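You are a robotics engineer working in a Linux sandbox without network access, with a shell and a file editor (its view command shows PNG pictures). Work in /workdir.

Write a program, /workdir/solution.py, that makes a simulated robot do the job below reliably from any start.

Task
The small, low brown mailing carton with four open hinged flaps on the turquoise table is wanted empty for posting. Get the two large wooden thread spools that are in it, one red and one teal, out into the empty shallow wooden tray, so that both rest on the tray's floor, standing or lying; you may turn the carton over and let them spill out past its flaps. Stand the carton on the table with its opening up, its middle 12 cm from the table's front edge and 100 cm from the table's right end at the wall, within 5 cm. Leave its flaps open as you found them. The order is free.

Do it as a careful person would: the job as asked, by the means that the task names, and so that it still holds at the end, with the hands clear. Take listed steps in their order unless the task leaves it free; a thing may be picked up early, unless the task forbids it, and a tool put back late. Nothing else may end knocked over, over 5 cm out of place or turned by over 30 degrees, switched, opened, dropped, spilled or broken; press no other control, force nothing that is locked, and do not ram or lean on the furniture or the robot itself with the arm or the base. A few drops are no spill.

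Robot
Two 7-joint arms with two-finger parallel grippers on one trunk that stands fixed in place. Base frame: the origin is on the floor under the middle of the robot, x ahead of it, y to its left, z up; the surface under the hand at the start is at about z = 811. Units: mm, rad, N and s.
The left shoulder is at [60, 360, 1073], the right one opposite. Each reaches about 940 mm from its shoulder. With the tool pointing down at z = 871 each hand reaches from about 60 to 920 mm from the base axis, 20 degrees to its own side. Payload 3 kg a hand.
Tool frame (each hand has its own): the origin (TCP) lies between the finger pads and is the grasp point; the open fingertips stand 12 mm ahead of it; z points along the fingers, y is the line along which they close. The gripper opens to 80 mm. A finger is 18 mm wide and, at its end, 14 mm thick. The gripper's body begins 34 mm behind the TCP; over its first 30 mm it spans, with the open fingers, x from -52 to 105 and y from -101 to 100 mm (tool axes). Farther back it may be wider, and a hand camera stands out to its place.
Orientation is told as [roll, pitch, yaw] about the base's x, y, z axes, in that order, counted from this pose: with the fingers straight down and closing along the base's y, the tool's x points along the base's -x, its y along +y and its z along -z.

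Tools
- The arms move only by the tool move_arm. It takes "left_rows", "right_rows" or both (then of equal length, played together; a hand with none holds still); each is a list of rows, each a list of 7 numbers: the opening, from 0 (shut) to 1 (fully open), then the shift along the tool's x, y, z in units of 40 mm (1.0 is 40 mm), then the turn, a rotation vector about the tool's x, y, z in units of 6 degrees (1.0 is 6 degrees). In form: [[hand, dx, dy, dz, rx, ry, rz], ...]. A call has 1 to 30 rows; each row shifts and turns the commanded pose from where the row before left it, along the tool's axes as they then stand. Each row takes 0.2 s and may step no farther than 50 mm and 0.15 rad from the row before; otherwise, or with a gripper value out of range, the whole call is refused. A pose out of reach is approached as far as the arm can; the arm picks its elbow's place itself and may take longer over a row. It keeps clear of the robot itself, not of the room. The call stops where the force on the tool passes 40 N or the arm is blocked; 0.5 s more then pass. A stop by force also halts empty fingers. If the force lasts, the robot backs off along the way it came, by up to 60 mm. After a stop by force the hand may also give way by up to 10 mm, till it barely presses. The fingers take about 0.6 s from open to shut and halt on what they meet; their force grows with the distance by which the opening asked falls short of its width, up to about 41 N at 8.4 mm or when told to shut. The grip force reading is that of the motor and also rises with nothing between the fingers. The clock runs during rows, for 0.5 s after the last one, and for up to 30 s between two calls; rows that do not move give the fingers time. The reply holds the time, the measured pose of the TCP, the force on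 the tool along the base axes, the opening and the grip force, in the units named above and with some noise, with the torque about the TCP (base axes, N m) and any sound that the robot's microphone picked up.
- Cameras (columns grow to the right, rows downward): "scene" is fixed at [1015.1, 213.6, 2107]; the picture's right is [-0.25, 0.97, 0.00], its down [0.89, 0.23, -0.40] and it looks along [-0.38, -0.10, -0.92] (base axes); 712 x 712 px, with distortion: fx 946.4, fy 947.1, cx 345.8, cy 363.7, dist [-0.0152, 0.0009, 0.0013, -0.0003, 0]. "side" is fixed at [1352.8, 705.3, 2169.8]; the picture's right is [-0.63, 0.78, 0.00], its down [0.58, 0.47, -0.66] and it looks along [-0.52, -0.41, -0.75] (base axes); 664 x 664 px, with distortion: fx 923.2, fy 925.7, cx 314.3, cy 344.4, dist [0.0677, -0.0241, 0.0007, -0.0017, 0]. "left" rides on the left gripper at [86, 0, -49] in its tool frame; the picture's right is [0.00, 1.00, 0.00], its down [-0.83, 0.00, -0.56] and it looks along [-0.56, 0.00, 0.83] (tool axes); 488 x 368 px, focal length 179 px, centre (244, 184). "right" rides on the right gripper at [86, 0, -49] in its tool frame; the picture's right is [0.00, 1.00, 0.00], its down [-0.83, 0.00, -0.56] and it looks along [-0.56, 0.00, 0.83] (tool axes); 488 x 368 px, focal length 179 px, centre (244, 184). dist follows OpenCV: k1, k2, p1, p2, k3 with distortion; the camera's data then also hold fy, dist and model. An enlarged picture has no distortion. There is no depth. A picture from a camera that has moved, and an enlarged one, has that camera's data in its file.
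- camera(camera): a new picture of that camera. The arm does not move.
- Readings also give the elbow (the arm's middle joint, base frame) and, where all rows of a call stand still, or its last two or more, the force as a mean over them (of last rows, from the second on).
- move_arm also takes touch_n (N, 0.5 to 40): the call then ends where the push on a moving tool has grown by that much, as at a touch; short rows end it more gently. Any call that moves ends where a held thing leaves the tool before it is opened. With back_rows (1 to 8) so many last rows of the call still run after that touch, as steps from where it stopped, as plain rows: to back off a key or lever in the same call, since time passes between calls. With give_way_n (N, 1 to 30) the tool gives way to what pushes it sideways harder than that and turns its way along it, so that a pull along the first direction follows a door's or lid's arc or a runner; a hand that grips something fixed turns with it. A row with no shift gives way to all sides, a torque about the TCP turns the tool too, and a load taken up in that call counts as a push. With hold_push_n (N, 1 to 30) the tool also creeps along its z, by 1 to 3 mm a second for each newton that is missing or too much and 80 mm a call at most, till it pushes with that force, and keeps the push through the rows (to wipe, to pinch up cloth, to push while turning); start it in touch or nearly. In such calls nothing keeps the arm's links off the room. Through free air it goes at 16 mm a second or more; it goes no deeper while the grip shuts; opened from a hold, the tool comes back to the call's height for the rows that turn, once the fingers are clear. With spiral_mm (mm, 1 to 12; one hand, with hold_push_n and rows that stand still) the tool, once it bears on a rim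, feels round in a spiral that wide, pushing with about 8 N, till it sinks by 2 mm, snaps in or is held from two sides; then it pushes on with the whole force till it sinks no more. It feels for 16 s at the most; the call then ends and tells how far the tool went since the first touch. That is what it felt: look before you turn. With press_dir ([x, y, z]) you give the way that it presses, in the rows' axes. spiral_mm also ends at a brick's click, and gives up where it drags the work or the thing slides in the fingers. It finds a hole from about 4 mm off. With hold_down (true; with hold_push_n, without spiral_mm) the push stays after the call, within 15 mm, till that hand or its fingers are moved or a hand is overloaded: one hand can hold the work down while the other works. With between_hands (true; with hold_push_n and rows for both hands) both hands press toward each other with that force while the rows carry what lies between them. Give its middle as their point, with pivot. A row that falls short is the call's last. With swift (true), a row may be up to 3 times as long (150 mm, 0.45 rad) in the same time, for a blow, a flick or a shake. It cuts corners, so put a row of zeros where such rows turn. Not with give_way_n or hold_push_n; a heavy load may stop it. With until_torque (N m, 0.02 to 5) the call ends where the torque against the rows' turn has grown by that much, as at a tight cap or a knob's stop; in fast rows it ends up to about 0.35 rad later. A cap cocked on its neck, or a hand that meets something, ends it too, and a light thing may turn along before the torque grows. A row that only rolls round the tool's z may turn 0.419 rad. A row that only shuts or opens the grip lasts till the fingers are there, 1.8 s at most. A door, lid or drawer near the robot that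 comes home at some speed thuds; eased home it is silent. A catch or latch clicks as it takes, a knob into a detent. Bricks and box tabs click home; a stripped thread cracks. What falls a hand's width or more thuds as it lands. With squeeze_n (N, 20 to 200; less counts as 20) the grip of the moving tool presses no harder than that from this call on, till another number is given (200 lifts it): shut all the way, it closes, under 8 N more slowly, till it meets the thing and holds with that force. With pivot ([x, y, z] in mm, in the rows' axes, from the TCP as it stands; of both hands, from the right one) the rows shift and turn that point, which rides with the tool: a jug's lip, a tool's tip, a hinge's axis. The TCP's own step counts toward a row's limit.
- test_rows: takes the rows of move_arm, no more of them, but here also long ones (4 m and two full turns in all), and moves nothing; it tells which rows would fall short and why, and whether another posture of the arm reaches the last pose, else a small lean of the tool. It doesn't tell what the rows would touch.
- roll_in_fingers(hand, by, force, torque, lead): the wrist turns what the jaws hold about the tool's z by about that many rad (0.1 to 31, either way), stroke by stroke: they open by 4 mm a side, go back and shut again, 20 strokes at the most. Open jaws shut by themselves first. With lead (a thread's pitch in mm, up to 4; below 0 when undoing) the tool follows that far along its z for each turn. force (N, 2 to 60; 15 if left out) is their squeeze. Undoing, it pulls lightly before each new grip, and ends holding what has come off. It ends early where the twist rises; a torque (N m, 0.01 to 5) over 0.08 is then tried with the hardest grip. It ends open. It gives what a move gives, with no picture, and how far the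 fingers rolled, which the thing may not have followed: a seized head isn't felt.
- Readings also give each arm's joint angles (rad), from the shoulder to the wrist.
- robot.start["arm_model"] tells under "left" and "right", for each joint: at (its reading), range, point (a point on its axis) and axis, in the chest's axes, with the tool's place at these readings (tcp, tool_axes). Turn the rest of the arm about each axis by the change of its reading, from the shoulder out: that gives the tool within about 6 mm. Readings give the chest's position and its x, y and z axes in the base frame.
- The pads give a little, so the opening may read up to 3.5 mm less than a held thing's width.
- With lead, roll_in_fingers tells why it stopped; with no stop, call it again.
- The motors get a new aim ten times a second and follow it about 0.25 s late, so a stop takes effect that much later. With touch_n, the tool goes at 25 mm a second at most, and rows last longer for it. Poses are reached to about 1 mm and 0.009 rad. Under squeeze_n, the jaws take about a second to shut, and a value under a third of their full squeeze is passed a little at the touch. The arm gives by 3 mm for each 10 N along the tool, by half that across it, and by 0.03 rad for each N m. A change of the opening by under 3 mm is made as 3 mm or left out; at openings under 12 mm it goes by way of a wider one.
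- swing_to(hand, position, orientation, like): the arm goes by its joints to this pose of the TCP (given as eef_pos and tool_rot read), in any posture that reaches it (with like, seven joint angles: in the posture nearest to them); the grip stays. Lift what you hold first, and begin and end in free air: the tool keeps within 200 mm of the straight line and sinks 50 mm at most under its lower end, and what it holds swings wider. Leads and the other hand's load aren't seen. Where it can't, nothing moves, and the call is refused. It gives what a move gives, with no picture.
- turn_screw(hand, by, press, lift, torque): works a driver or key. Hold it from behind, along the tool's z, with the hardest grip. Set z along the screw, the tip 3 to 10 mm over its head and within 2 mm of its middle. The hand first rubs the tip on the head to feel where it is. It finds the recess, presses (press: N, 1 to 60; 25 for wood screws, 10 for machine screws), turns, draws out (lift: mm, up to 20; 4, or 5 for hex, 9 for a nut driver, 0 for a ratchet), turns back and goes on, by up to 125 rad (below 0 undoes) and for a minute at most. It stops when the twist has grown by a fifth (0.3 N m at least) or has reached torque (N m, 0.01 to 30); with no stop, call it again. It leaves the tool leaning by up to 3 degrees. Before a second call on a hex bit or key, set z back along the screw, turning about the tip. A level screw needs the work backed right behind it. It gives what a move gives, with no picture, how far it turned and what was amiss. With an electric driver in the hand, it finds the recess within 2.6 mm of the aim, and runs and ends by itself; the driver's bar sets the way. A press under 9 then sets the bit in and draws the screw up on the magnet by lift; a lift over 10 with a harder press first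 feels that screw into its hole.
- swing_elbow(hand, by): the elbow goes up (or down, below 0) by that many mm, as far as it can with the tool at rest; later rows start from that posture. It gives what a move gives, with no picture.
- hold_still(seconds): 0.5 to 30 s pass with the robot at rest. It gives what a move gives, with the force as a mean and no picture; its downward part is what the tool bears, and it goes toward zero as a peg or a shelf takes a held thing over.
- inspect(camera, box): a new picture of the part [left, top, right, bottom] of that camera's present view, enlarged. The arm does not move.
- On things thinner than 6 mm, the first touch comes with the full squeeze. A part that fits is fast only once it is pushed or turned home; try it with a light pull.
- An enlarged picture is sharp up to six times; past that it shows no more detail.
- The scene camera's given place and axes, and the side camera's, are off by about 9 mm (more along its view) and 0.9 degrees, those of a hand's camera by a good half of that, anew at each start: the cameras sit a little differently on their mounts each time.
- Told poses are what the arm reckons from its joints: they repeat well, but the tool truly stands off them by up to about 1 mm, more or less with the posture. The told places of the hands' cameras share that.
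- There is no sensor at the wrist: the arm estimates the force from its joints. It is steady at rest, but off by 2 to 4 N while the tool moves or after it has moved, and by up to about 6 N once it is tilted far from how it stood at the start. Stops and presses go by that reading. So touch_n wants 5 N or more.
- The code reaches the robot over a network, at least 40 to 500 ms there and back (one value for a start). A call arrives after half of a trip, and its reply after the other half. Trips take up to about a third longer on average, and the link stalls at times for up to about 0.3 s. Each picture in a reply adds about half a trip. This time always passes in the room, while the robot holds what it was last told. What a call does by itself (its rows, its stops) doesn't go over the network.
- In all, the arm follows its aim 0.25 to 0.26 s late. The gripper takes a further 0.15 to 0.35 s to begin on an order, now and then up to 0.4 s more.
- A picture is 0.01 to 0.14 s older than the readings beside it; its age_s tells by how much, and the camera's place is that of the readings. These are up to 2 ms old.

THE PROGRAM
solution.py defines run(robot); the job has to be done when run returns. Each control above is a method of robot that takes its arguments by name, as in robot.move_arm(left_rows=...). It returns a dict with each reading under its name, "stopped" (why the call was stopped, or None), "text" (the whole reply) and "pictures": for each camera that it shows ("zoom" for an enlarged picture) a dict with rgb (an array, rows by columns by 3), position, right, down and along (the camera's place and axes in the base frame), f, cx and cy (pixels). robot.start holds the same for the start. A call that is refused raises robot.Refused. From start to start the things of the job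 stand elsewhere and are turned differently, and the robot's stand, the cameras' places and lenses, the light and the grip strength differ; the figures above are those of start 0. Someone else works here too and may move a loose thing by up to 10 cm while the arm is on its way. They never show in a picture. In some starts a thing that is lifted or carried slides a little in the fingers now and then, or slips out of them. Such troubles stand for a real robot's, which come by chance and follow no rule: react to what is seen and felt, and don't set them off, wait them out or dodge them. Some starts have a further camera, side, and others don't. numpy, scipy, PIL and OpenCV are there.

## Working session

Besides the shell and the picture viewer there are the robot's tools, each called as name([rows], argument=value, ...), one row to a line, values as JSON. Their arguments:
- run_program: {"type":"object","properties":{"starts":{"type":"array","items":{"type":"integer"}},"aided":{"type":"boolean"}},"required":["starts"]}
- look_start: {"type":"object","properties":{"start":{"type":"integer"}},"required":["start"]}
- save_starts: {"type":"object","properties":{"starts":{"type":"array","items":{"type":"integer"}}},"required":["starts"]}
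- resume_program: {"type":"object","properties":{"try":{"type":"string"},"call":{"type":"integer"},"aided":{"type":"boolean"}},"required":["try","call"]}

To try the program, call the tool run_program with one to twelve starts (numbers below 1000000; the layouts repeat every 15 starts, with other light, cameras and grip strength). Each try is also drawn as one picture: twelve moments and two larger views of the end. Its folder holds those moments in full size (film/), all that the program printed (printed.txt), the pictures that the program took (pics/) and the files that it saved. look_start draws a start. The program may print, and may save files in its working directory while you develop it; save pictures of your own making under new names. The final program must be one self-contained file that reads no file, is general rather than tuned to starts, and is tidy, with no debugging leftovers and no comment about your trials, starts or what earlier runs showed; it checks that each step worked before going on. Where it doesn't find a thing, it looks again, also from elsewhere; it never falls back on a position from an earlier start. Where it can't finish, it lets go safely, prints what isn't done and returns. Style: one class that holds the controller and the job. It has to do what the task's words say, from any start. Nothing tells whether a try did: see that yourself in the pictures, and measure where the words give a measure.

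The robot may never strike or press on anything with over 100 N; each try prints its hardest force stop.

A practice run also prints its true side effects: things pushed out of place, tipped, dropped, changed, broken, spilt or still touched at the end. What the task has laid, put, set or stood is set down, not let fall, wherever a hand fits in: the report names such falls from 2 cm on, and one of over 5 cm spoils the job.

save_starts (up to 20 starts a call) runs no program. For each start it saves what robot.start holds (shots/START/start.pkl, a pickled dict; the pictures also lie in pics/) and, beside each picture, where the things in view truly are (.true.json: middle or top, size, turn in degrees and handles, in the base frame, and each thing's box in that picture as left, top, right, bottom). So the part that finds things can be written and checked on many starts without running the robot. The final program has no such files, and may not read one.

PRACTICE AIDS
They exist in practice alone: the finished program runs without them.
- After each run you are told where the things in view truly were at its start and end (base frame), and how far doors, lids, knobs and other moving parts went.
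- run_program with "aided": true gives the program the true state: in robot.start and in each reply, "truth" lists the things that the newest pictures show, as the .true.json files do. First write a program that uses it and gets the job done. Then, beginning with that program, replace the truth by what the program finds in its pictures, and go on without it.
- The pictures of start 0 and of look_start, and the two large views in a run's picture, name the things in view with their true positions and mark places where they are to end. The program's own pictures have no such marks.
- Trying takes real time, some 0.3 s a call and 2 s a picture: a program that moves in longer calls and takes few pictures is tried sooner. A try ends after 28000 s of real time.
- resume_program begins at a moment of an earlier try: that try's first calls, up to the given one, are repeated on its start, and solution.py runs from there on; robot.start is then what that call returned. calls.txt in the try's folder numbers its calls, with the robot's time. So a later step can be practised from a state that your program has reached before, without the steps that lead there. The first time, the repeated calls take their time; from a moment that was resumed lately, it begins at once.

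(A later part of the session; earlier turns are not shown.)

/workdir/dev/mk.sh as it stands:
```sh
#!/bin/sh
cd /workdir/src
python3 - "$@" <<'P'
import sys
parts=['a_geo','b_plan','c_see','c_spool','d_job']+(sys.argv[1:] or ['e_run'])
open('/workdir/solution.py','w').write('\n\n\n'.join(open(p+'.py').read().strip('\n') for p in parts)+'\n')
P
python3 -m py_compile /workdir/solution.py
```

```bash
cd /workdir; cat src/d_job.py src/e_run.py
```

```text
PARKED = np.array([330.0, 560.0, 1220.0])                   # the left hand, out of the way
SURVEY_SPOTS = [[(520, -400), (520, 30)], [(440, -330), (440, 170)], [(580, -430), (580, -50)]]
SURVEY_Z, LOOK_Z = TABLE_Z + 390.0, TABLE_Z + 270.0
PLACE_TOLERANCE, TURN_TOLERANCE, FLAP_TOLERANCE = 20.0, 15.0, 8.0
LEAST_SUPPORT = 0.55                                        # of a thing's edges in the pictures
MOST_SAG = 42.0                                             # how far a spool may have slid in the jaws
RAKE_DEPTH = 2.0                                            # about 4 N: more would drag the carton along
MOST_STEPS, MOST_SPOOL_STEPS, MOST_KNOCKS = 40, 30, 4

# Ever bolder ways to a spool: how far the hand may push back a flap that it can lead home again,
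# how far any other flap, and how near it may come to things.
EFFORTS = [(0, 0, 2.5), (15, 5, 2.0), (35, 5, 1.0), (35, 22, 0.0), (35, 22, -2.0)]


class Job:
    """Looks, takes the next step that is due, and looks again, till nothing is left to do."""

    def __init__(self, robot):
        self.robot = robot
        self.reading = robot.start
        self.opening = {hand: min(robot.start[hand + '_width'], 80.0) for hand in ('left', 'right')}
        self.rng = np.random.default_rng(0)
        self.scene = np.zeros(CARTON.stop)
        self.mount, self.table, self.tray, self.carton = (self.scene[part] for part in (MOUNT, TABLE, TRAY, CARTON))
        self.found = None               # the carton's state before anything was touched
        self.spools = []
        self.grasp = None               # the last spool taken, and the plan by which it was
        self.stalls = 0                 # tries at the spools since one of them last moved
        self.knocks = 0                 # moves that were stopped by something in the way
        self.spare_turns = [-50.0, 25.0, -25.0, -50.0]

    # Moving

    def pose(self, hand='right'):
        turn = Rotation.from_euler('xyz', self.reading[hand + '_tool_rot']).as_matrix()
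        return np.array(self.reading[hand + '_eef_pos'], float), turn @ tool_axes(0.0)

    def rows(self, poses, hand='right'):
        poses = [self.pose(hand), *poses]
        return [[self.opening[hand] / 80, *map(float, (b - a) @ old / 40),
                 *map(float, Rotation.from_matrix(old.T @ new).as_rotvec(degrees=True) / 6)]
                for (a, old), (b, new) in zip(poses, poses[1:])]

    @staticmethod
    def line(start, end, step):
        turn = Rotation.from_matrix(start[1].T @ end[1]).as_rotvec()
        count = int(np.ceil(max(np.linalg.norm(end[0] - start[0]) / step, np.linalg.norm(turn) / 0.14, 1)))
        return [(start[0] + (end[0] - start[0]) * s, start[1] @ Rotation.from_rotvec(s * turn).as_matrix())
                for s in np.arange(1, count + 1) / count]

    def arrived(self, reading, position, hand='right'):
        """Take in a move's reply, and tell whether it got there."""
        self.reading = reading
        stop = reading['stopped'] or ''
        self.knocks += 'blocked' in stop or 'limit' in stop
        return not stop and np.linalg.norm(self.pose(hand)[0] - position) < 8

    def follow(self, poses, step=48.0, hand='right', **options):
        """Go through the poses in straight lines. Returns whether the way was gone to its end."""
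        poses = [pose for a, b in zip([self.pose(hand), *poses], poses) for pose in self.line(a, b, step)]
        return all(self.arrived(self.robot.move_arm(**{hand + '_rows': self.rows(part, hand)}, **options), part[-1][0], hand)
                   for part in (poses[i:i + 30] for i in range(0, len(poses), 30)))

    def move(self, position, step=48.0, **options):
        return self.follow([(position, self.pose()[1])], step, **options)

    def aloft(self, position, axes):
        """A pose above the position from which the arm can swing freely with what it holds."""
        return within_reach(overhead(position, axes, CLEAR_Z + (65 if self.holding() else 35)), axes)

    def swing(self, position, axes):
        """Go from one pose aloft to another."""
        turn = Rotation.from_matrix(axes @ tool_axes(0.0).T).as_euler('xyz')
        joints = np.radians(arm_posture(position, axes).joints)
        reading = self.robot.swing_to(hand='right', position=position.tolist(), orientation=turn.tolist(), like=joints.tolist())
        return self.arrived(reading, position)

    def grip(self, opening):
        """Set the jaws and return the width that they come to."""
        self.opening['right'] = float(opening)
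        self.follow([self.pose()])
        return self.reading['right_width']

    def holding(self):
        return self.opening['right'] == 0 and self.reading['right_width'] > 25

    def approach(self, plan, short_by):
        """Come from aloft along the plan's way, and stop so many mm before its end. An empty hand feels its way."""
        care = {}
        if not self.holding():
            self.opening['right'], care = float(plan.opening), {'touch_n': 12}
        begin = plan.position + plan.way
        return (self.swing(*self.aloft(begin, plan.axes))
                and self.follow([(position, plan.axes) for position in (overhead(begin, plan.axes, CLEAR_Z), begin)], 25)
                and self.move(plan.position + short_by * unit(plan.way), 25, **care))

    def leave(self, position):
        """Go aloft, by way of the position unless the hand is past it; go on after a stop."""
        for _ in range(3):
            here, axes = self.pose()
            out = position if here[2] < position[2] else here
            if self.follow([(point, axes) for point in (out, overhead(out, axes, CLEAR_Z), self.aloft(out, axes)[0])], 25):
                break

    # Looking

    def picture(self):
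        position, axes = self.pose()
        hand = hand_solids(position, axes, self.reading['right_width'])
        if self.holding():
            hand.append((position + 18 * axes[:, 2], axes, np.full(3, 40.0)))
        return make_view(self.robot.camera(camera='right')['pictures']['right'], hand)

    def view_from(self, position, axes):
        if not self.holding() and self.opening['right'] < 60:
            self.grip(80)
        self.swing(*within_reach(position, axes, 20))
        return self.picture()

    def views_round(self, place, yaws, z=LOOK_Z):
        """Pictures of a place from several sides, beginning with the yaw that is nearest."""
        backward = wrap(tool_angles(self.pose()[1])[0] - np.mean(yaws)) > 0
        return [self.view_from(np.array([*place[:2], z]) - 30 * heading(yaw), tool_axes(yaw)) for yaw in yaws[::-1 if backward else 1]]

    def close_views(self):
        """The views of the tray and those of the carton."""
        stops = [(self.tray, (0.0, 150.0)), (self.carton, (-35.0, 85.0, 205.0))]
        order = sorted(range(2), key=lambda i: np.linalg.norm(stops[i][0][:2] - self.pose()[0][:2]))
        views = {i: self.views_round(*stops[i]) for i in order}
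        return views[0], views[1]

    def mounted(self, views):
        return [mounted(view, self.mount) for view in views]

    def support(self, views, solids):
        return edge_support(self.mounted(views), solids, scene_solids(self.scene))

    def match(self, tray_views, carton_views, step):
        self.tray[:] = match_nearby(self.mounted(tray_views), self.tray, tray_solids(np.zeros(3)), step)
        self.carton[:3] = match_nearby(self.mounted(carton_views), self.carton, carton_solids([0, 0, 0, *self.carton[3:]]), step)

    def settle_fit(self, tray_views, carton_views, more_views, free):
        """Finish fitting the scene, flaps included. Returns whether the pictures bear it out."""
        views = tray_views + carton_views + more_views
        self.carton[:] = scan_flaps(self.mounted(views), self.scene, 85.0 if self.found is None else 10.0)
        self.match(tray_views, carton_views, 1.5)
        self.scene[:] = fit_scene(views, self.scene, free, [2, 2, 1.5, 1.5, 1.2, 1.2])
        return min(self.support(tray_views, tray_solids(self.tray)),
                   self.support(carton_views, carton_solids(self.carton))) > LEAST_SUPPORT

    def survey(self):
        """Find the table, the tray and the carton from high up, and where the camera truly sits."""
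        for spots in SURVEY_SPOTS:
            wide = [self.view_from(np.array([*spot, SURVEY_Z]), tool_axes(0.0, 0.0, 15.0)) for spot in spots]
            table = find_table(self.mounted(wide))
            if table is None:
                continue
            self.table[:] = table
            self.tray[:], self.carton[:] = find_tray_and_carton(self.mounted(wide), table)
            self.scene[:] = fit_scene(wide, self.scene, [TABLE, TRAY, CARTON_POSE], [6, 5, 4, 3, 2])
            tray_views, carton_views = self.close_views()
            self.scene[:] = fit_scene(wide + tray_views + carton_views, self.scene, [MOUNT, TABLE, TRAY, CARTON_POSE],
                                      [8, 6, 6, 5, 4, 3, 3, 2])
            if self.settle_fit(tray_views, carton_views, wide, [MOUNT, TABLE, TRAY, CARTON]):
                self.locate_spools(tray_views + carton_views)
                return True
            self.mount[:] = 0
        return False

    def look(self):
        """Find everything again near where it last was, or else afresh."""
        tray_views, carton_views = self.close_views()
        self.match(tray_views, carton_views, 8.0)
        self.scene[:] = fit_scene(tray_views + carton_views, self.scene, [TRAY, CARTON_POSE], [6, 5, 4, 3, 2])
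        if not self.settle_fit(tray_views, carton_views, [], [TRAY, CARTON]):
            return self.survey()
        self.locate_spools(tray_views + carton_views)
        return True

    def locate_spools(self, views):
        """Find the spools; while one is missing, look from more sides and then along the table."""
        colours = {RED, TEAL} - ({self.grasp[0].colour} if self.holding() else set())
        views = [with_odds(view, self.scene) for view in views]
        between = (self.tray + self.carton[:3]) / 2
        side = spin(self.table[2]) @ [0, 230, 0]
        further = [[(self.carton, (25.0, 145.0)), (between, (-10.0, 170.0))],
                   [(foot(self.tray) - 0.8 * side, (-60.0, 90.0)), (foot(self.carton) + side, (-40.0, 100.0))]]
        self.spools = find_spools(views, self.scene, colours, self.rng)
        while len(self.spools) < len(colours) and further:
            views += [with_odds(view, self.scene) for stop in further.pop(0) for view in self.views_round(*stop)]
            self.spools = find_spools(views, self.scene, colours, self.rng)

    def spool_still_there(self, spool):
        seen = refine_spool([with_odds(self.picture(), self.scene)], spool, True, self.rng)
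        return seen.outline < 10 or (np.linalg.norm(seen.centre - spool.centre) < 5 and seen.sharpness > 0.3)

    def still_there(self, solids):
        return self.support([self.picture()], solids) > 0.3

    # The state of the job

    def in_carton(self, spool):
        return (np.abs(in_frame(self.carton, spool.centre)) < [*CARTON_HALF, CARTON_HEIGHT]).all()

    def in_tray(self, spool):
        return (np.abs(in_frame(self.tray, spool.centre)) < [*TRAY_HALF, TRAY_FLOOR + SPOOL_HALF + 6]).all()

    def others(self, spool):
        return [other for other in self.spools if other.colour != spool.colour]

    def surroundings(self):
        return [clutter_solid(self.table), wall_solid(self.table), *tray_solids(self.tray)]

    def loose_spools(self):
        return [spool for spool in self.spools if not self.in_carton(spool)]

    def with_flap(self, k, angle):
        return np.where(np.arange(7) == 3 + k, angle, self.carton)

    def yielded(self, give, lasting_give):
        """The carton with its flaps pushed back as far as the hand may push them."""
        angles = np.minimum(self.found[3:] + lasting_give, WIDEST_FLAP)
        for k in range(4):
            for angle in np.minimum(self.found[3 + k] + np.linspace(give, 0, 3, endpoint=False), WIDEST_FLAP):
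                if angle > angles[k] and self.flap_return(self.with_flap(k, angle), k, 1):
                    angles[k] = angle
        return np.r_[self.carton[:3], np.maximum(self.carton[3:], angles * (give > 0))]

    def obstacles(self, spool, yielded):
        """What the hand keeps off on its way to a spool."""
        return [table_solids(self.table)[0], *self.surroundings(),
                *(funnel_solids(yielded) if self.in_carton(spool) else carton_solids(self.carton))]

    def misplacement(self):
        return np.linalg.norm(in_frame(self.table, foot(self.carton))[:2] - [FROM_EDGE, FROM_END])

    def bent_flaps(self):
        return [k for k in range(4) if abs(self.carton[3 + k] - self.found[3 + k]) > FLAP_TOLERANCE]

    def undone(self):
        faults = ['the %s spool is not seen in the tray' % name for colour, name in ((RED, 'red'), (TEAL, 'teal'))
                  if not any(spool.colour == colour and self.in_tray(spool) for spool in self.spools)]
        if self.misplacement() > 2 * PLACE_TOLERANCE:
            faults.append('the carton is %.0f mm from its place' % self.misplacement())
        if self.bent_flaps():
            faults.append('a flap does not stand as it was found')
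        return faults

    @staticmethod
    def choose(plans, least_gap):
        return next((plan for plan in plans if plan.gap >= least_gap), None)

    def flap_hold(self, path, flaps, skews):
        return self.choose(plan_flap_holds(path, flaps, skews, self.surroundings(), self.loose_spools()), 5)

    def flap_return(self, carton, k, share):
        """The plan for leading a flap that share of the way back to where it was found."""
        change = self.found[3 + k] - carton[3 + k]
        path = np.linspace(carton, carton + np.eye(7)[3 + k] * share * (change + 2 * np.sign(change)), 9)
        return self.flap_hold(path, [k], [0, -15, 15, -30, 30, -42, 42])

    # The steps. Each returns whether it found something to try; the next look tells how it went.

    def fetch(self, spools, yielded, least_gap):
        """Pinch the spool that is easiest to take, and bring it to the tray."""
        options = []
        for spool in spools:
            plan = self.choose(plan_grasp(spool, self.others(spool), self.obstacles(spool, yielded), self.rng), least_gap)
            if plan:
                options.append((spool, plan))
        if not options:
            return False
        spool, plan = self.grasp = min(options, key=lambda option: option[1].cost)
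        if self.approach(plan, 45) and self.spool_still_there(spool) and self.move(plan.position, touch_n=7):
            if self.grip(0) < 25:
                self.grip(plan.opening)
        self.leave(plan.position + plan.way)
        if self.holding():
            self.deliver()
        return True

    def deliver(self):
        spool, grasp = self.grasp
        solids = [solid for solid in self.surroundings() if solid[0][2] + solid[2][2] > TABLE_Z + 20] + carton_solids(self.carton)
        plan = self.choose(plan_setting(spool, grasp, self.tray, self.others(spool), solids, self.rng), 5)
        if plan is None:
            self.put_back()
        elif self.approach(plan, 100) and self.still_there(tray_solids(self.tray)):
            self.set_down(plan, MOST_SAG)
        else:
            self.leave(plan.position + plan.way)
        return True

    def set_down(self, plan, most_early):
        """Lower the spool till it bears, and let go unless that is too far above the planned place."""
        if self.move(plan.position + 30 * UP, touch_n=8):
            for force in (5, 8):
                if self.pose()[0][2] > plan.position[2] + 4 and self.holding():
                    self.move(plan.position - 14 * UP, touch_n=force)
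        position = self.pose()[0]
        if position[2] < plan.position[2] + most_early:
            self.grip(plan.opening)
        self.leave(position + plan.way)

    def put_back(self):
        plan = self.grasp[1]
        self.approach(plan, 60)
        self.set_down(plan, np.inf)

    def rake(self, spools, yielded, least_gap):
        """Draw a spool that the jaws cannot get at toward the carton's middle with one fingertip."""
        for spool in spools:
            shift = (foot(self.carton) - spool.centre) * [1, 1, 0]
            overhanging = in_frame(self.table, spool.centre)[0] < -22
            if overhanging or np.linalg.norm(shift) < 12:
                continue
            plan = self.choose(plan_rake(spool, shift, self.others(spool), self.obstacles(spool, yielded), self.rng), least_gap)
            if plan is None:
                continue
            if (self.approach(plan, 35) and self.spool_still_there(spool) and self.move(plan.position, touch_n=8)
                    and not self.move(plan.position - 2 * HOVER * UP, touch_n=5)):
                pressed = self.pose()[0] - RAKE_DEPTH * UP
                way = pressed, pressed + plan.stroke, pressed + plan.stroke + HOVER * UP
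                self.follow([(position, plan.axes) for position in way], 4)
            self.leave(plan.position + plan.way)
            return True
        return False

    def lead_flap(self, plan, firmly):
        """Take a flap between the fingers and go through the carton's planned states with it."""
        if plan is None:
            return False
        if self.approach(plan, 70) and self.still_there(carton_solids(self.carton)) and self.move(plan.position, touch_n=7):
            if self.grip(0 if firmly else plan.loose_opening) > 1.5:
                self.follow(plan.poses[1:])
                self.carton[:] = plan.path[np.argmin([np.linalg.norm(position - self.pose()[0]) for position, _ in plan.poses])]
            self.grip(plan.opening)
        position, axes = self.pose()
        self.leave(position + axes @ (plan.way @ plan.axes))
        return True

    def slide_carton(self, place, turn=0.0):
        """Slide the carton by an upright flap to a place that is given in the table's frame."""
        goal = [*(foot(self.table) + spin(self.table[2]) @ [*place, 0])[:2], self.carton[2] + turn]
        path = plan_slide(self.carton.copy(), goal, self.table, self.surroundings(), self.loose_spools())
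        upright = np.flatnonzero(np.abs(self.carton[3:] - 90) < 50)
        return path is not None and self.lead_flap(self.flap_hold(path, upright, [0]), firmly=True)

    def bring_near(self, turn=0.0):
        """Give the arm an easier reach into the carton: close to the table's edge and to the tray."""
        here = in_frame(self.table, foot(self.carton))[:2]
        carton, tray = (in_frame(self.table, edge_points(solids, 12)[0]) for solids in (
            carton_solids(self.carton + turn * np.eye(7)[2]), tray_solids(self.tray)))
        behind, beside = BARE_DEPTH - carton[:, 0].max() - 6, carton[:, 1].min() - tray[:, 1].max() - 6
        place = np.array([min(80, here[0] + behind), here[1] - (beside if turn else max(beside, 0))])
        return bool(turn or np.linalg.norm(place - here) > 40) and self.slide_carton(place, turn)

    def turn_carton(self):
        """What is out of the hand's reach on the carton's far side may be within it after a turn."""
        while self.spare_turns:
            turn = wrap(self.found[2] + self.spare_turns.pop(0) - self.carton[2])
            if abs(turn) > TURN_TOLERANCE and self.bring_near(turn):
                self.stalls = 0
                return True
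        return False

    def restore_flap(self, flaps):
        return any(self.lead_flap(self.flap_return(self.carton, k, share), firmly=False) for k in flaps for share in (1, 0.5))

    def restore_flaps(self):
        return self.bent_flaps() and (self.restore_flap(self.bent_flaps()) or self.turn_carton())

    def place_carton(self):
        """Slide it to its place, turned as it was found, or as near as the things behind it allow."""
        turn = wrap(self.found[2] - self.carton[2])
        askew = abs(turn) > TURN_TOLERANCE
        for x, y in ((0, 0), (12, 0), (12, 12), (24, 12), (12, 28), (36, 0), (28, 24)):
            if askew or self.misplacement() > max(PLACE_TOLERANCE, np.hypot(x, y) + 6):
                if self.slide_carton([FROM_EDGE - x, FROM_END - y], turn):
                    return True
        return askew and self.bring_near(turn / 2)

    def empty_carton(self):
        waiting = [spool for spool in self.spools if not self.in_tray(spool)]
        inside = [spool for spool in waiting if self.in_carton(spool)]
        if not waiting:
            return False
        if self.restore_flap(k for k in self.bent_flaps() if self.carton[3 + k] < self.found[3 + k]):
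            return True
        for give, lasting_give, least_gap in EFFORTS[self.stalls // 2:]:
            yielded = self.yielded(give, lasting_give)
            if (self.fetch(waiting, yielded, max(least_gap, 2.0)) or (inside and self.bring_near())
                    or self.rake(inside, yielded, least_gap)):
                return True
        return inside and self.turn_carton()

    def work(self):
        """Do the job and return what is left undone."""
        self.follow([(PARKED, tool_axes(0.0))], hand='left')
        if not self.survey():
            return ['the tray and the carton were not found']
        self.found = self.carton.copy()
        for step in range(MOST_STEPS):
            if self.knocks >= MOST_KNOCKS:
                break
            before = self.spools
            if not ((self.holding() and self.deliver()) or (step < MOST_SPOOL_STEPS and self.empty_carton())
                    or self.restore_flaps() or self.place_carton()):
                break
            if not self.look():
                return ['the tray or the carton was lost from sight']
            moved = any(np.linalg.norm(a.centre - b.centre) > 6 for a in before for b in self.spools if a.colour == b.colour)
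            self.stalls = 0 if moved else self.stalls + 1
        return self.undone()

    def run(self):
        try:
            undone = self.work()
        except self.robot.Refused as refusal:
            undone = ['the robot refused a call: %s' % refusal]
        if self.holding():
            self.put_back()
        print('Not done: %s.' % '; '.join(undone) if undone else 'Done.')
def run(robot):
    Job(robot).run()
```

```bash
cd /workdir; cat src/x_log.py src/x_t1.py src/x_t6.py src/x_t7.py; cat dev/rep.py
```

```text
import pickle, time
np.set_printoptions(precision=1, suppress=True, linewidth=200)
_log = open('log.txt', 'w')
def note(*a): print(*a, file=_log, flush=True)
def named(truth, name): return [t for t in truth or [] if t['name'] == name]


class Logged(Job):
    seen = None
    shots = []
    flaps = {}

    def arrived(self, reading, position, hand='right'):
        ok = super().arrived(reading, position, hand)
        p, R = self.pose(hand)
        r = self.reading
        q = np.degrees(r['right_joint angles']); e = np.array(r['right_elbow']) - SHOULDER
        note('    go', hand[0], p, tool_angles(R).round(), 'err', p - position, 'w', r[hand + '_width'], 'F', r[hand + '_contact_force'], 't', r['clock'],
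             'dq %.0f' % np.abs(q - arm_posture(*self.pose()).joints)[4:].max(), 'q3 %.0f ey %.0f' % (q[2], e[1]),
             (r['stopped'] or '')[:90], 'THUD' if 'thud' in r['text'] else '', 'SHORT' if not ok and not r['stopped'] else '')
        s = self.state(r)
        if s != self.seen and r.get('truth'): note('        truth', s); self.seen = s
        return ok

    def state(self, r):
        T = r.get('truth')
        out = [t['centre'] + [t['yaw'], t['tilt']] for t in named(T, 'large wooden thread spool')]
        out += ['C'] + [t['centre'] + [t['yaw'], t['tilt']] for t in named(T, 'mailing carton')]
        out += [round(t['now']) for n in ('front', 'right', 'back', 'left') for t in named(T, 'mailing carton %s flap' % n)]
        return str(out + ['T'] + [t['top'][:2] for t in named(T, 'wool tray') if 'top' in t]).replace('.0', '')

    def picture(self):
        cam = self.robot.camera
        class R:
            def __getattr__(s, n): return getattr(real, n)
            def camera(s, **k):
                r = cam(**k); self.shots.append(dict(shot=r['pictures']['right'], truth=r.get('truth'), scene=self.scene.copy(), t=self.reading['clock'])); return r
        real, self.robot = self.robot, R()
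        v = super().picture()
        self.robot = real
        self.shots[-1]['hand'] = v.hand
        return v

    def support(self, views, solids):
        s = super().support(views, solids); note('  support %.2f' % s, 'tray' if len(solids) == 5 else 'carton', len(views), 'shot', len(self.shots) - 1); return s

    def locate_spools(self, views):
        n = len(self.shots) - len(views)
        super().locate_spools(views)
        T = sum([s['truth'] or [] for s in self.shots[n:]], [])
        for s in self.shots[n:]: s['look'] = (n, self.scene.copy())
        c = named(T, 'mailing carton')
        note('LOOK', n, len(self.shots) - n, 'tray', self.tray, 'carton', self.carton, 'err', np.r_[self.carton[:2] - c[-1]['centre'][:2]] if c else '')
        for s in self.spools:
            t = min(named(T, 'large wooden thread spool'), key=lambda t: np.linalg.norm(s.centre - t['centre']), default=None)
            note('  spool', 'RT'[s.colour], 'tray' if self.in_tray(s) else in_frame(self.carton, s.centre), np.round(s.axis @ spin(self.carton[2]), 2).tolist(),
                 'c %.1f s %.2f' % (s.by_colour, s.sharpness), *(('err', s.centre - t['centre'], 'tilt', t['tilt']) if t else ()))

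    def spool_still_there(self, spool):
        global refine_spool
        real = refine_spool
        def spy(*a):
            s = real(*a); note('  last look shift', s.centre - spool.centre, 'c %.1f s %.2f outline %.1f' % (s.by_colour, s.sharpness, s.outline), 'shot', len(self.shots) - 1); return s
        refine_spool = spy
        ok = super().spool_still_there(spool)
        refine_spool = real
        if not ok: note('  MOVED')
        return ok

    def choose(self, plans, least_gap):
        plan = super().choose(plans, least_gap)
        kind = 'none' if not plans else 'flap' if hasattr(plans[0], 'poses') else 'rake' if hasattr(plans[0], 'stroke') else 'set' if hasattr(plans[0], 'centre') else 'grasp'
        note('  plan', kind, least_gap, np.array([p.gap for p in plans[:4]]), *(('->', [p is plan for p in plans].index(True), plan.position, tool_angles(plan.axes), round(plan.opening), 'cost %.1f' % plan.cost, getattr(plan, 'stroke', '')) if plan else ('NO',)))
        return plan

    def approach(self, plan, short_by):
        note('ACT', 'flap' if hasattr(plan, 'poses') else 'rake' if hasattr(plan, 'stroke') else 'set' if hasattr(plan, 'centre') else 'grasp', plan.position, tool_angles(plan.axes), 'gap %.1f' % plan.gap)
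        return super().approach(plan, short_by)

    def finish(self):
        note('END', self.undone(), 'miss %.1f' % self.misplacement(), 't', self.reading['clock'], 'pics', len(self.shots))
        pickle.dump(self.shots, open('saved.pkl', 'wb'))
def run(robot):
    j = Logged(robot)
    try:
        j.run()
    finally:
        j.finish()
MOST_STEPS, MOST_SPOOL_STEPS = 70, 60
class Stress(Logged):
    drops = 6
    def deliver(self):
        if not self.drops:
            return super().deliver()
        self.drops -= 1
        if not hasattr(self, 'dice'):
            self.dice = np.random.default_rng(int(abs(self.robot.start['right_eef_pos'][0] * 1000 + self.mount[0] * 1e4)))
        r = self.dice
        if r.random() < 0.75:
            xy = foot(self.carton) + spin(self.carton[2]) @ [r.uniform(-58, 58), r.uniform(-95, 95), 0]
        else:
            a, b = foot(self.carton), foot(self.tray)
            xy = a + (b - a) * r.uniform(0.35, 0.8) + [r.uniform(-20, 40), 0, 0]
        axes = self.pose()[1]
        note('ACT drop', xy, 'x 0')
        self.swing(*self.aloft(np.array([*xy[:2], 900.0]), axes))
        self.grip(80)
        self.follow([self.pose()] * 4)
        return True
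def run(robot):
    j = Stress(robot)
    try:
        j.run()
    finally:
        j.finish()
MOST_STEPS, MOST_SPOOL_STEPS = 70, 60
class Stress(Logged):
    drops = 3
    def deliver(self):
        if not self.drops:
            return super().deliver()
        self.drops -= 1
        if not hasattr(self, 'dice'):
            self.dice = np.random.default_rng(int(abs(self.robot.start['right_eef_pos'][0] * 1000 + self.mount[0] * 1e4)))
        r = self.dice
        corners = [foot(self.carton) + spin(self.carton[2]) @ [a * 58, b * 92, 0] for a in (-1, 1) for b in (-1, 1)]
        xy = sorted(corners, key=lambda c: -c[0])[r.integers(2)]
        axes = self.pose()[1]
        note('ACT drop', xy, 'x 0')
        self.swing(*within_reach(np.array([*xy[:2], 1060.0]), axes, 20))
        self.grip(80)
        self.follow([self.pose()] * 4)
        return True
def run(robot):
    j = Stress(robot)
    try:
        j.run()
    finally:
        j.finish()
import sys, glob, re
for d in sys.argv[1:]:
  for f in sorted(glob.glob('/workdir/runs/%s*/log.txt' % d)):
    L = open(f).read().splitlines()
    acts = []
    for l in L:
        if l.startswith('ACT'): acts.append(l.split()[1] + '(%s)' % l.split()[-1])
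        elif 'MOVED' in l: acts.append('MOVED')
        elif 'left the tool' in l: acts.append('SLIP')
        elif 'SHORT' in l: acts.append('SHORT')
        elif 'THUD' in l: acts.append('THUD')
        elif 'stopped' in l and 'as much as was asked' not in l: acts.append('STOP')
    sup = [float(l.split()[1]) for l in L if l.startswith('  support') and l.split()[3] != '1']
    one = [float(l.split()[1]) for l in L if l.startswith('  support') and l.split()[3] == '1']
    errs = [max(map(abs, map(float, re.search(r'err \[(.*?)\]', l).group(1).split()))) for l in L if l.startswith('  spool') and 'err' in l]
    looks = [l for l in L if l.startswith('LOOK')]
    fl = [re.search(r'carton \[(.*?)\]', l).group(1).split()[3:] for l in (looks[0], looks[-1])] if looks else ''
    print(f.split('/')[-2], ' '.join(acts), '| sup', min(sup, default=0), min(one, default=0), 'sperr', max(errs, default=0), '/'.join(' '.join('%.0f' % float(x) for x in f) for f in fl), '|', L[-1][:150])
```

```bash
cd /workdir; rm -rf src_v3; cp -r src src_v3; dev/mk.sh x_log x_t1; wc -l solution.py
```

```text
1333 solution.py
```

run_program(starts=[61,64,65,68], aided=true)

```text
start 61: the program ran to its end; ended at 202 s after 85 calls; force stops 0; side effects: none; picture: runs/025_start61/film.png
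truly, at the start (base frame, mm): large wooden thread spool middle [605.0, 31.0, 843.0], turned -2.0 degrees; wool tray top [615.0, -270.0, 816.0], turned -90.0 degrees; large wooden thread spool middle [603.0, -25.0, 843.0], turned -2.0 degrees; mailing carton middle [604.0, 3.0, 859.0], turned -2.0 degrees; turquoise table top top [840.0, -100.0, 811.0], turned -90.0 degrees; mailing carton front flap middle [600.0, -123.0, 919.0], turned to 165.2 degrees (shut 0.0, open 170.0); white carton front flap middle [825.0, -346.0, 1042.0], turned to 62.0 degrees (shut 0.0, open 170.0); mailing carton back flap middle [607.0, 102.0, 948.0], turned to 110.0 degrees (shut 0.0, open 170.0); cream sewing machine pattern dial middle [779.0, 142.0, 991.0], turned to 0.0 degrees (shut 0.0, open 90.0); wool tray middle [615.0, -270.0, 836.0], turned -90.0 degrees; mailing carton left flap middle [470.0, 7.0, 943.0], turned to 110.0 degrees (shut 0.0, open 170.0); white carton left flap middle [915.0, -257.0, 984.0], turned to -0.0 degrees (shut 0.0, open 170.0); mailing carton right flap middle [738.0, -1.0, 943.0], turned to 110.0 degrees (shut 0.0, open 170.0); small plastic thread spool middle [840.0, 225.0, 1072.0], turned -11.0 degrees; cream sewing machine stitch length dial middle [779.0, 142.0, 916.0], turned to 90.0 degrees (shut 0.0, open 180.0); quilt block middle [798.0, -132.0, 813.0], turned -86.0 degrees
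truly, at the end (base frame, mm): large wooden thread spool middle [561.0, -333.0, 844.0], turned 98.0 degrees; wool tray top [615.0, -270.0, 816.0], turned -90.0 degrees; large wooden thread spool middle [616.0, -271.0, 844.0], turned -1.0 degrees; mailing carton middle [595.0, 208.0, 859.0], turned -2.0 degrees; turquoise table top top [840.0, -100.0, 811.0], turned -90.0 degrees; white carton front flap middle [825.0, -346.0, 1042.0], turned to 62.0 degrees (shut 0.0, open 170.0); wool tray middle [615.0, -270.0, 836.0], turned -90.0 degrees; white carton left flap middle [915.0, -257.0, 984.0], turned to -0.0 degrees (shut 0.0, open 170.0); quilt block middle [798.0, -132.0, 813.0], turned -86.0 degrees; white carton middle [917.0, -344.0, 899.0], turned -89.0 degrees; notions card middle [867.0, -346.0, 818.0], turned -90.0 degrees; white carton right flap middle [920.0, -530.0, 1028.0], turned to 132.0 degrees (shut 0.0, open 170.0); notions card middle [870.0, -428.0, 818.0], turned -90.0 degrees; rolled tape measure middle [775.0, -545.0, 820.0], turned -90.0 degrees; mailing carton front flap middle [591.0, 82.0, 919.0], turned to 165.3 degrees (shut 0.0, open 170.0); white carton back flap middle [1042.0, -342.0, 1048.0], turned to 95.0 degrees (shut 0.0, open 170.0)
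truly, parts that move: mailing carton front flap turns from 0 (shut) to 170 (open) degrees: 165.2 at the start, 165.2 to 165.3 on the way, 165.3 at the end; white carton front flap turns from 0 (shut) to 170 (open) degrees: 62 at the start, 62 to 62 on the way, 62 at the end; mailing carton back flap turns from 0 (shut) to 170 (open) degrees: 110 at the start, 110 to 110 on the way, 110 at the end; cream sewing machine pattern dial turns from 0 (shut) to 90 (open) degrees: 0 at the start, 0 to 0 on the way, 0 at the end; mailing carton left flap turns from 0 (shut) to 170 (open) degrees: 110 at the start, 109.1 to 110 on the way, 109.1 at the end; white carton left flap turns from 0 (shut) to 170 (open) degrees: -0 at the start, -0 to -0 on the way, -0 at the end; mailing carton right flap turns from 0 (shut) to 170 (open) degrees: 110 at the start, 110 to 110 on the way, 110 at the end; cream sewing machine stitch length dial turns from 0 (shut) to 180 (open) degrees: 90 at the start, 90 to 90 on the way, 90 at the end
Done.

start 64: the program ran to its end; ended at 196 s after 86 calls; force stops 0; side effects: none; picture: runs/025_start64/film.png
truly, at the start (base frame, mm): large wooden thread spool middle [688.0, 160.0, 843.0], turned -90.0 degrees; wool tray top [665.0, -170.0, 816.0], turned -90.0 degrees; large wooden thread spool middle [632.0, 160.0, 843.0], turned -90.0 degrees; mailing carton middle [660.0, 160.0, 859.0], turned -90.0 degrees; turquoise table top top [890.0, 0.0, 811.0], turned -90.0 degrees; white carton front flap middle [875.0, -246.0, 1042.0], turned to 62.0 degrees (shut 0.0, open 170.0); mailing carton right flap middle [660.0, 25.0, 943.0], turned to 110.0 degrees (shut 0.0, open 170.0); wool tray middle [665.0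, -170.0, 836.0], turned -90.0 degrees; mailing carton left flap middle [660.0, 294.0, 943.0], turned to 110.0 degrees (shut 0.0, open 170.0); mailing carton front flap middle [534.0, 160.0, 919.0], turned to 165.2 degrees (shut 0.0, open 170.0); white carton left flap middle [965.0, -157.0, 984.0], turned to -0.0 degrees (shut 0.0, open 170.0); quilt block middle [848.0, -32.0, 813.0], turned -86.0 degrees; mailing carton back flap middle [760.0, 160.0, 948.0], turned to 110.0 degrees (shut 0.0, open 170.0); white carton middle [967.0, -244.0, 899.0], turned -89.0 degrees; cream sewing machine pattern dial middle [829.0, 242.0, 991.0], turned to 0.0 degrees (shut 0.0, open 90.0); white carton right flap middle [970.0, -430.0, 1028.0], turned to 132.0 degrees (shut 0.0, open 170.0)
truly, at the end (base frame, mm): large wooden thread spool middle [665.0, -172.0, 844.0], turned -126.0 degrees; wool tray top [665.0, -170.0, 816.0], turned -90.0 degrees; large wooden thread spool middle [621.0, -98.0, 844.0], turned -127.0 degrees; mailing carton middle [657.0, 306.0, 859.0], turned -90.0 degrees; turquoise table top top [890.0, 0.0, 811.0], turned -90.0 degrees; white carton front flap middle [875.0, -246.0, 1042.0], turned to 62.0 degrees (shut 0.0, open 170.0); wool tray middle [665.0, -170.0, 836.0], turned -90.0 degrees; white carton left flap middle [965.0, -157.0, 984.0], turned to -0.0 degrees (shut 0.0, open 170.0); mailing carton right flap middle [658.0, 170.0, 943.0], turned to 111.4 degrees (shut 0.0, open 170.0); quilt block middle [848.0, -32.0, 813.0], turned -86.0 degrees; white carton middle [967.0, -244.0, 899.0], turned -89.0 degrees; notions card middle [920.0, -328.0, 818.0], turned -90.0 degrees; rolled tape measure middle [825.0, -445.0, 820.0], turned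 -90.0 degrees; white carton right flap middle [970.0, -430.0, 1028.0], turned to 132.0 degrees (shut 0.0, open 170.0); quilt block middle [850.0, 90.0, 813.0], turned -90.0 degrees; wound bobbin middle [940.0, 0.0, 817.0], turned -90.0 degrees
truly, parts that move: white carton front flap turns from 0 (shut) to 170 (open) degrees: 62 at the start, 62 to 62 on the way, 62 at the end; mailing carton right flap turns from 0 (shut) to 170 (open) degrees: 110 at the start, 110 to 111.4 on the way, 111.4 at the end; mailing carton left flap turns from 0 (shut) to 170 (open) degrees: 110 at the start, 110 to 110 on the way, 110 at the end; mailing carton front flap turns from 0 (shut) to 170 (open) degrees: 165.2 at the start, 165.2 to 165.5 on the way, 165.5 at the end; white carton left flap turns from 0 (shut) to 170 (open) degrees: -0 at the start, -0 to -0 on the way, -0 at the end; mailing carton back flap turns from 0 (shut) to 170 (open) degrees: 110 at the start, 110 to 110 on the way, 110 at the end; cream sewing machine pattern dial turns from 0 (shut) to 90 (open) degrees: 0 at the start, 0 to 0 on the way, 0 at the end; white carton right flap turns from 0 (shut) to 170 (open) degrees: 132 at the start, 132 to 132 on the way, 132 at the end
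Done.

start 65: the program ran to its end; ended at 200 s after 80 calls; force stops 0; side effects: none; picture: runs/025_start65/film.png
truly, at the start (base frame, mm): large wooden thread spool middle [642.0, 109.0, 843.0], turned 179.0 degrees; wool tray top [665.0, -220.0, 816.0], turned -90.0 degrees; large wooden thread spool middle [644.0, 165.0, 843.0], turned 179.0 degrees; mailing carton middle [643.0, 137.0, 859.0], turned 179.0 degrees; turquoise table top top [890.0, -50.0, 811.0], turned -90.0 degrees; mailing carton right flap middle [509.0, 140.0, 943.0], turned to 110.0 degrees (shut 0.0, open 170.0); mailing carton front flap middle [646.0, 263.0, 919.0], turned to 165.2 degrees (shut 0.0, open 170.0); mailing carton back flap middle [641.0, 37.0, 948.0], turned to 110.0 degrees (shut 0.0, open 170.0); mailing carton left flap middle [777.0, 134.0, 943.0], turned to 110.0 degrees (shut 0.0, open 170.0); cream sewing machine pattern dial middle [829.0, 192.0, 991.0], turned to 0.0 degrees (shut 0.0, open 90.0); white carton front flap middle [875.0, -296.0, 1042.0], turned to 62.0 degrees (shut 0.0, open 170.0); wool tray middle [665.0, -220.0, 836.0], turned -90.0 degrees; cream sewing machine stitch length dial middle [829.0, 192.0, 916.0], turned to 90.0 degrees (shut 0.0, open 180.0); small plastic thread spool middle [890.0, 275.0, 1072.0], turned -11.0 degrees; cream sewing machine start button middle [845.0, 432.0, 1011.0], slid to -0.0 (shut 0.0, open 4.0); cream sewing machine foot lifter middle [848.0, 465.0, 986.0], turned to 0.0 degrees (shut 0.0, open 55.0)
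truly, at the end (base frame, mm): large wooden thread spool middle [672.0, -141.0, 844.0], turned -50.0 degrees; wool tray top [665.0, -220.0, 816.0], turned -90.0 degrees; large wooden thread spool middle [663.0, -217.0, 844.0], turned 176.0 degrees; mailing carton middle [645.0, 255.0, 859.0], turned 179.0 degrees; turquoise table top top [890.0, -50.0, 811.0], turned -90.0 degrees; white carton front flap middle [875.0, -296.0, 1042.0], turned to 62.0 degrees (shut 0.0, open 170.0); wool tray middle [665.0, -220.0, 836.0], turned -90.0 degrees; white carton left flap middle [965.0, -207.0, 984.0], turned to -0.0 degrees (shut 0.0, open 170.0); quilt block middle [848.0, -82.0, 813.0], turned -86.0 degrees; white carton middle [967.0, -294.0, 899.0], turned -89.0 degrees; white carton right flap middle [970.0, -480.0, 1028.0], turned to 132.0 degrees (shut 0.0, open 170.0); notions card middle [920.0, -378.0, 818.0], turned -90.0 degrees; rolled tape measure middle [825.0, -495.0, 820.0], turned -90.0 degrees; white carton back flap middle [1092.0, -292.0, 1048.0], turned to 95.0 degrees (shut 0.0, open 170.0); wound bobbin middle [940.0, -50.0, 817.0], turned -90.0 degrees; mailing carton back flap middle [643.0, 155.0, 948.0], turned to 110.0 degrees (shut 0.0, open 170.0)
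truly, parts that move: mailing carton right flap turns from 0 (shut) to 170 (open) degrees: 110 at the start, 109.5 to 110 on the way, 109.8 at the end; mailing carton front flap turns from 0 (shut) to 170 (open) degrees: 165.2 at the start, 165.2 to 165.3 on the way, 165.3 at the end; mailing carton back flap turns from 0 (shut) to 170 (open) degrees: 110 at the start, 110 to 110 on the way, 110 at the end; mailing carton left flap turns from 0 (shut) to 170 (open) degrees: 110 at the start, 110 to 110 on the way, 110 at the end; cream sewing machine pattern dial turns from 0 (shut) to 90 (open) degrees: 0 at the start, 0 to 0 on the way, 0 at the end; white carton front flap turns from 0 (shut) to 170 (open) degrees: 62 at the start, 62 to 62 on the way, 62 at the end; cream sewing machine stitch length dial turns from 0 (shut) to 180 (open) degrees: 90 at the start, 90 to 90 on the way, 90 at the end; cream sewing machine start button slides from 0 (shut) to 4 (open) mm: -0 at the start, -0 to -0 on the way, -0 at the end
Done.

start 68: the program ran to its end; ended at 189 s after 85 calls; force stops 0; side effects: none; picture: runs/025_start68/film.png
truly, at the start (base frame, mm): large wooden thread spool middle [688.0, 60.0, 843.0], turned -90.0 degrees; wool tray top [665.0, -270.0, 816.0], turned -90.0 degrees; large wooden thread spool middle [632.0, 60.0, 843.0], turned -90.0 degrees; mailing carton middle [660.0, 60.0, 859.0], turned -90.0 degrees; turquoise table top top [890.0, -100.0, 811.0], turned -90.0 degrees; mailing carton left flap middle [660.0, 194.0, 943.0], turned to 110.0 degrees (shut 0.0, open 170.0); mailing carton right flap middle [660.0, -74.0, 943.0], turned to 110.0 degrees (shut 0.0, open 170.0); small plastic thread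 spool middle [890.0, 225.0, 1072.0], turned -11.0 degrees; cream sewing machine start button middle [845.0, 382.0, 1011.0], slid to -0.0 (shut 0.0, open 4.0); cream sewing machine pattern dial middle [829.0, 142.0, 991.0], turned to 0.0 degrees (shut 0.0, open 90.0); mailing carton front flap middle [534.0, 60.0, 919.0], turned to 165.2 degrees (shut 0.0, open 170.0); cream sewing machine foot lifter middle [848.0, 415.0, 986.0], turned to 0.0 degrees (shut 0.0, open 55.0); mailing carton back flap middle [760.0, 60.0, 948.0], turned to 110.0 degrees (shut 0.0, open 170.0); wool tray middle [665.0, -270.0, 836.0], turned -90.0 degrees; cream sewing machine stitch length dial middle [829.0, 142.0, 916.0], turned to 90.0 degrees (shut 0.0, open 180.0); white carton front flap middle [875.0, -346.0, 1042.0], turned to 62.0 degrees (shut 0.0, open 170.0)
truly, at the end (base frame, mm): large wooden thread spool middle [649.0, -352.0, 844.0], turned -125.0 degrees; wool tray top [665.0, -270.0, 816.0], turned -90.0 degrees; large wooden thread spool middle [663.0, -268.0, 844.0], turned -89.0 degrees; mailing carton middle [658.0, 206.0, 859.0], turned -90.0 degrees; turquoise table top top [890.0, -100.0, 811.0], turned -90.0 degrees; white carton front flap middle [875.0, -346.0, 1042.0], turned to 62.0 degrees (shut 0.0, open 170.0); wool tray middle [665.0, -270.0, 836.0], turned -90.0 degrees; white carton left flap middle [965.0, -257.0, 984.0], turned to -0.0 degrees (shut 0.0, open 170.0); mailing carton right flap middle [659.0, 71.0, 943.0], turned to 110.3 degrees (shut 0.0, open 170.0); quilt block middle [848.0, -132.0, 813.0], turned -86.0 degrees; white carton middle [967.0, -344.0, 899.0], turned -89.0 degrees; notions card middle [920.0, -428.0, 818.0],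 turned -90.0 degrees; rolled tape measure middle [825.0, -545.0, 820.0], turned -90.0 degrees; white carton right flap middle [970.0, -530.0, 1028.0], turned to 132.0 degrees (shut 0.0, open 170.0); quilt block middle [850.0, -10.0, 813.0], turned -90.0 degrees; wound bobbin middle [940.0, -100.0, 817.0], turned -90.0 degrees
truly, parts that move: mailing carton left flap turns from 0 (shut) to 170 (open) degrees: 110 at the start, 110 to 110 on the way, 110 at the end; mailing carton right flap turns from 0 (shut) to 170 (open) degrees: 110 at the start, 110 to 110.4 on the way, 110.3 at the end; cream sewing machine start button slides from 0 (shut) to 4 (open) mm: -0 at the start, -0 to -0 on the way, -0 at the end; cream sewing machine pattern dial turns from 0 (shut) to 90 (open) degrees: 0 at the start, 0 to 0 on the way, 0 at the end; mailing carton front flap turns from 0 (shut) to 170 (open) degrees: 165.2 at the start, 165.2 to 165.3 on the way, 165.3 at the end; cream sewing machine foot lifter turns from 0 (shut) to 55 (open) degrees: 0 at the start, 0 to 0 on the way, 0 at the end; mailing carton back flap turns from 0 (shut) to 170 (open) degrees: 110 at the start, 110 to 110 on the way, 110 at the end; cream sewing machine stitch length dial turns from 0 (shut) to 180 (open) degrees: 90 at the start, 90 to 90 on the way, 90 at the end
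Done.
```

```bash
cd /workdir; python3 dev/rep.py 025
```

```text
025_start61 grasp(7.3) set(23.3) grasp(7.4) set(12.8) flap(20.0) | sup 0.8 0.75 sperr 0.5 166 110 110 109/165 110 111 110 | END [] miss 13.0 t 202.2 pics 27
025_start64 grasp(7.0) set(29.6) grasp(7.0) set(13.6) flap(20.0) | sup 0.86 0.7 sperr 0.6 165 110 111 110/165 111 110 110 | END [] miss 1.3 t 196.1 pics 27
025_start65 grasp(7.1) set(13.1) grasp(6.8) set(24.6) SLIP flap(20.0) | sup 0.83 0.69 sperr 1.7 163 110 110 110/163 109 110 110 | END [] miss 12.2 t 199.2 pics 26
025_start68 grasp(7.4) set(7.9) grasp(7.3) set(13.5) flap(20.0) | sup 0.88 0.63 sperr 1.1 164 110 110 110/165 110 111 109 | END [] miss 0.7 t 188.8 pics 27
```

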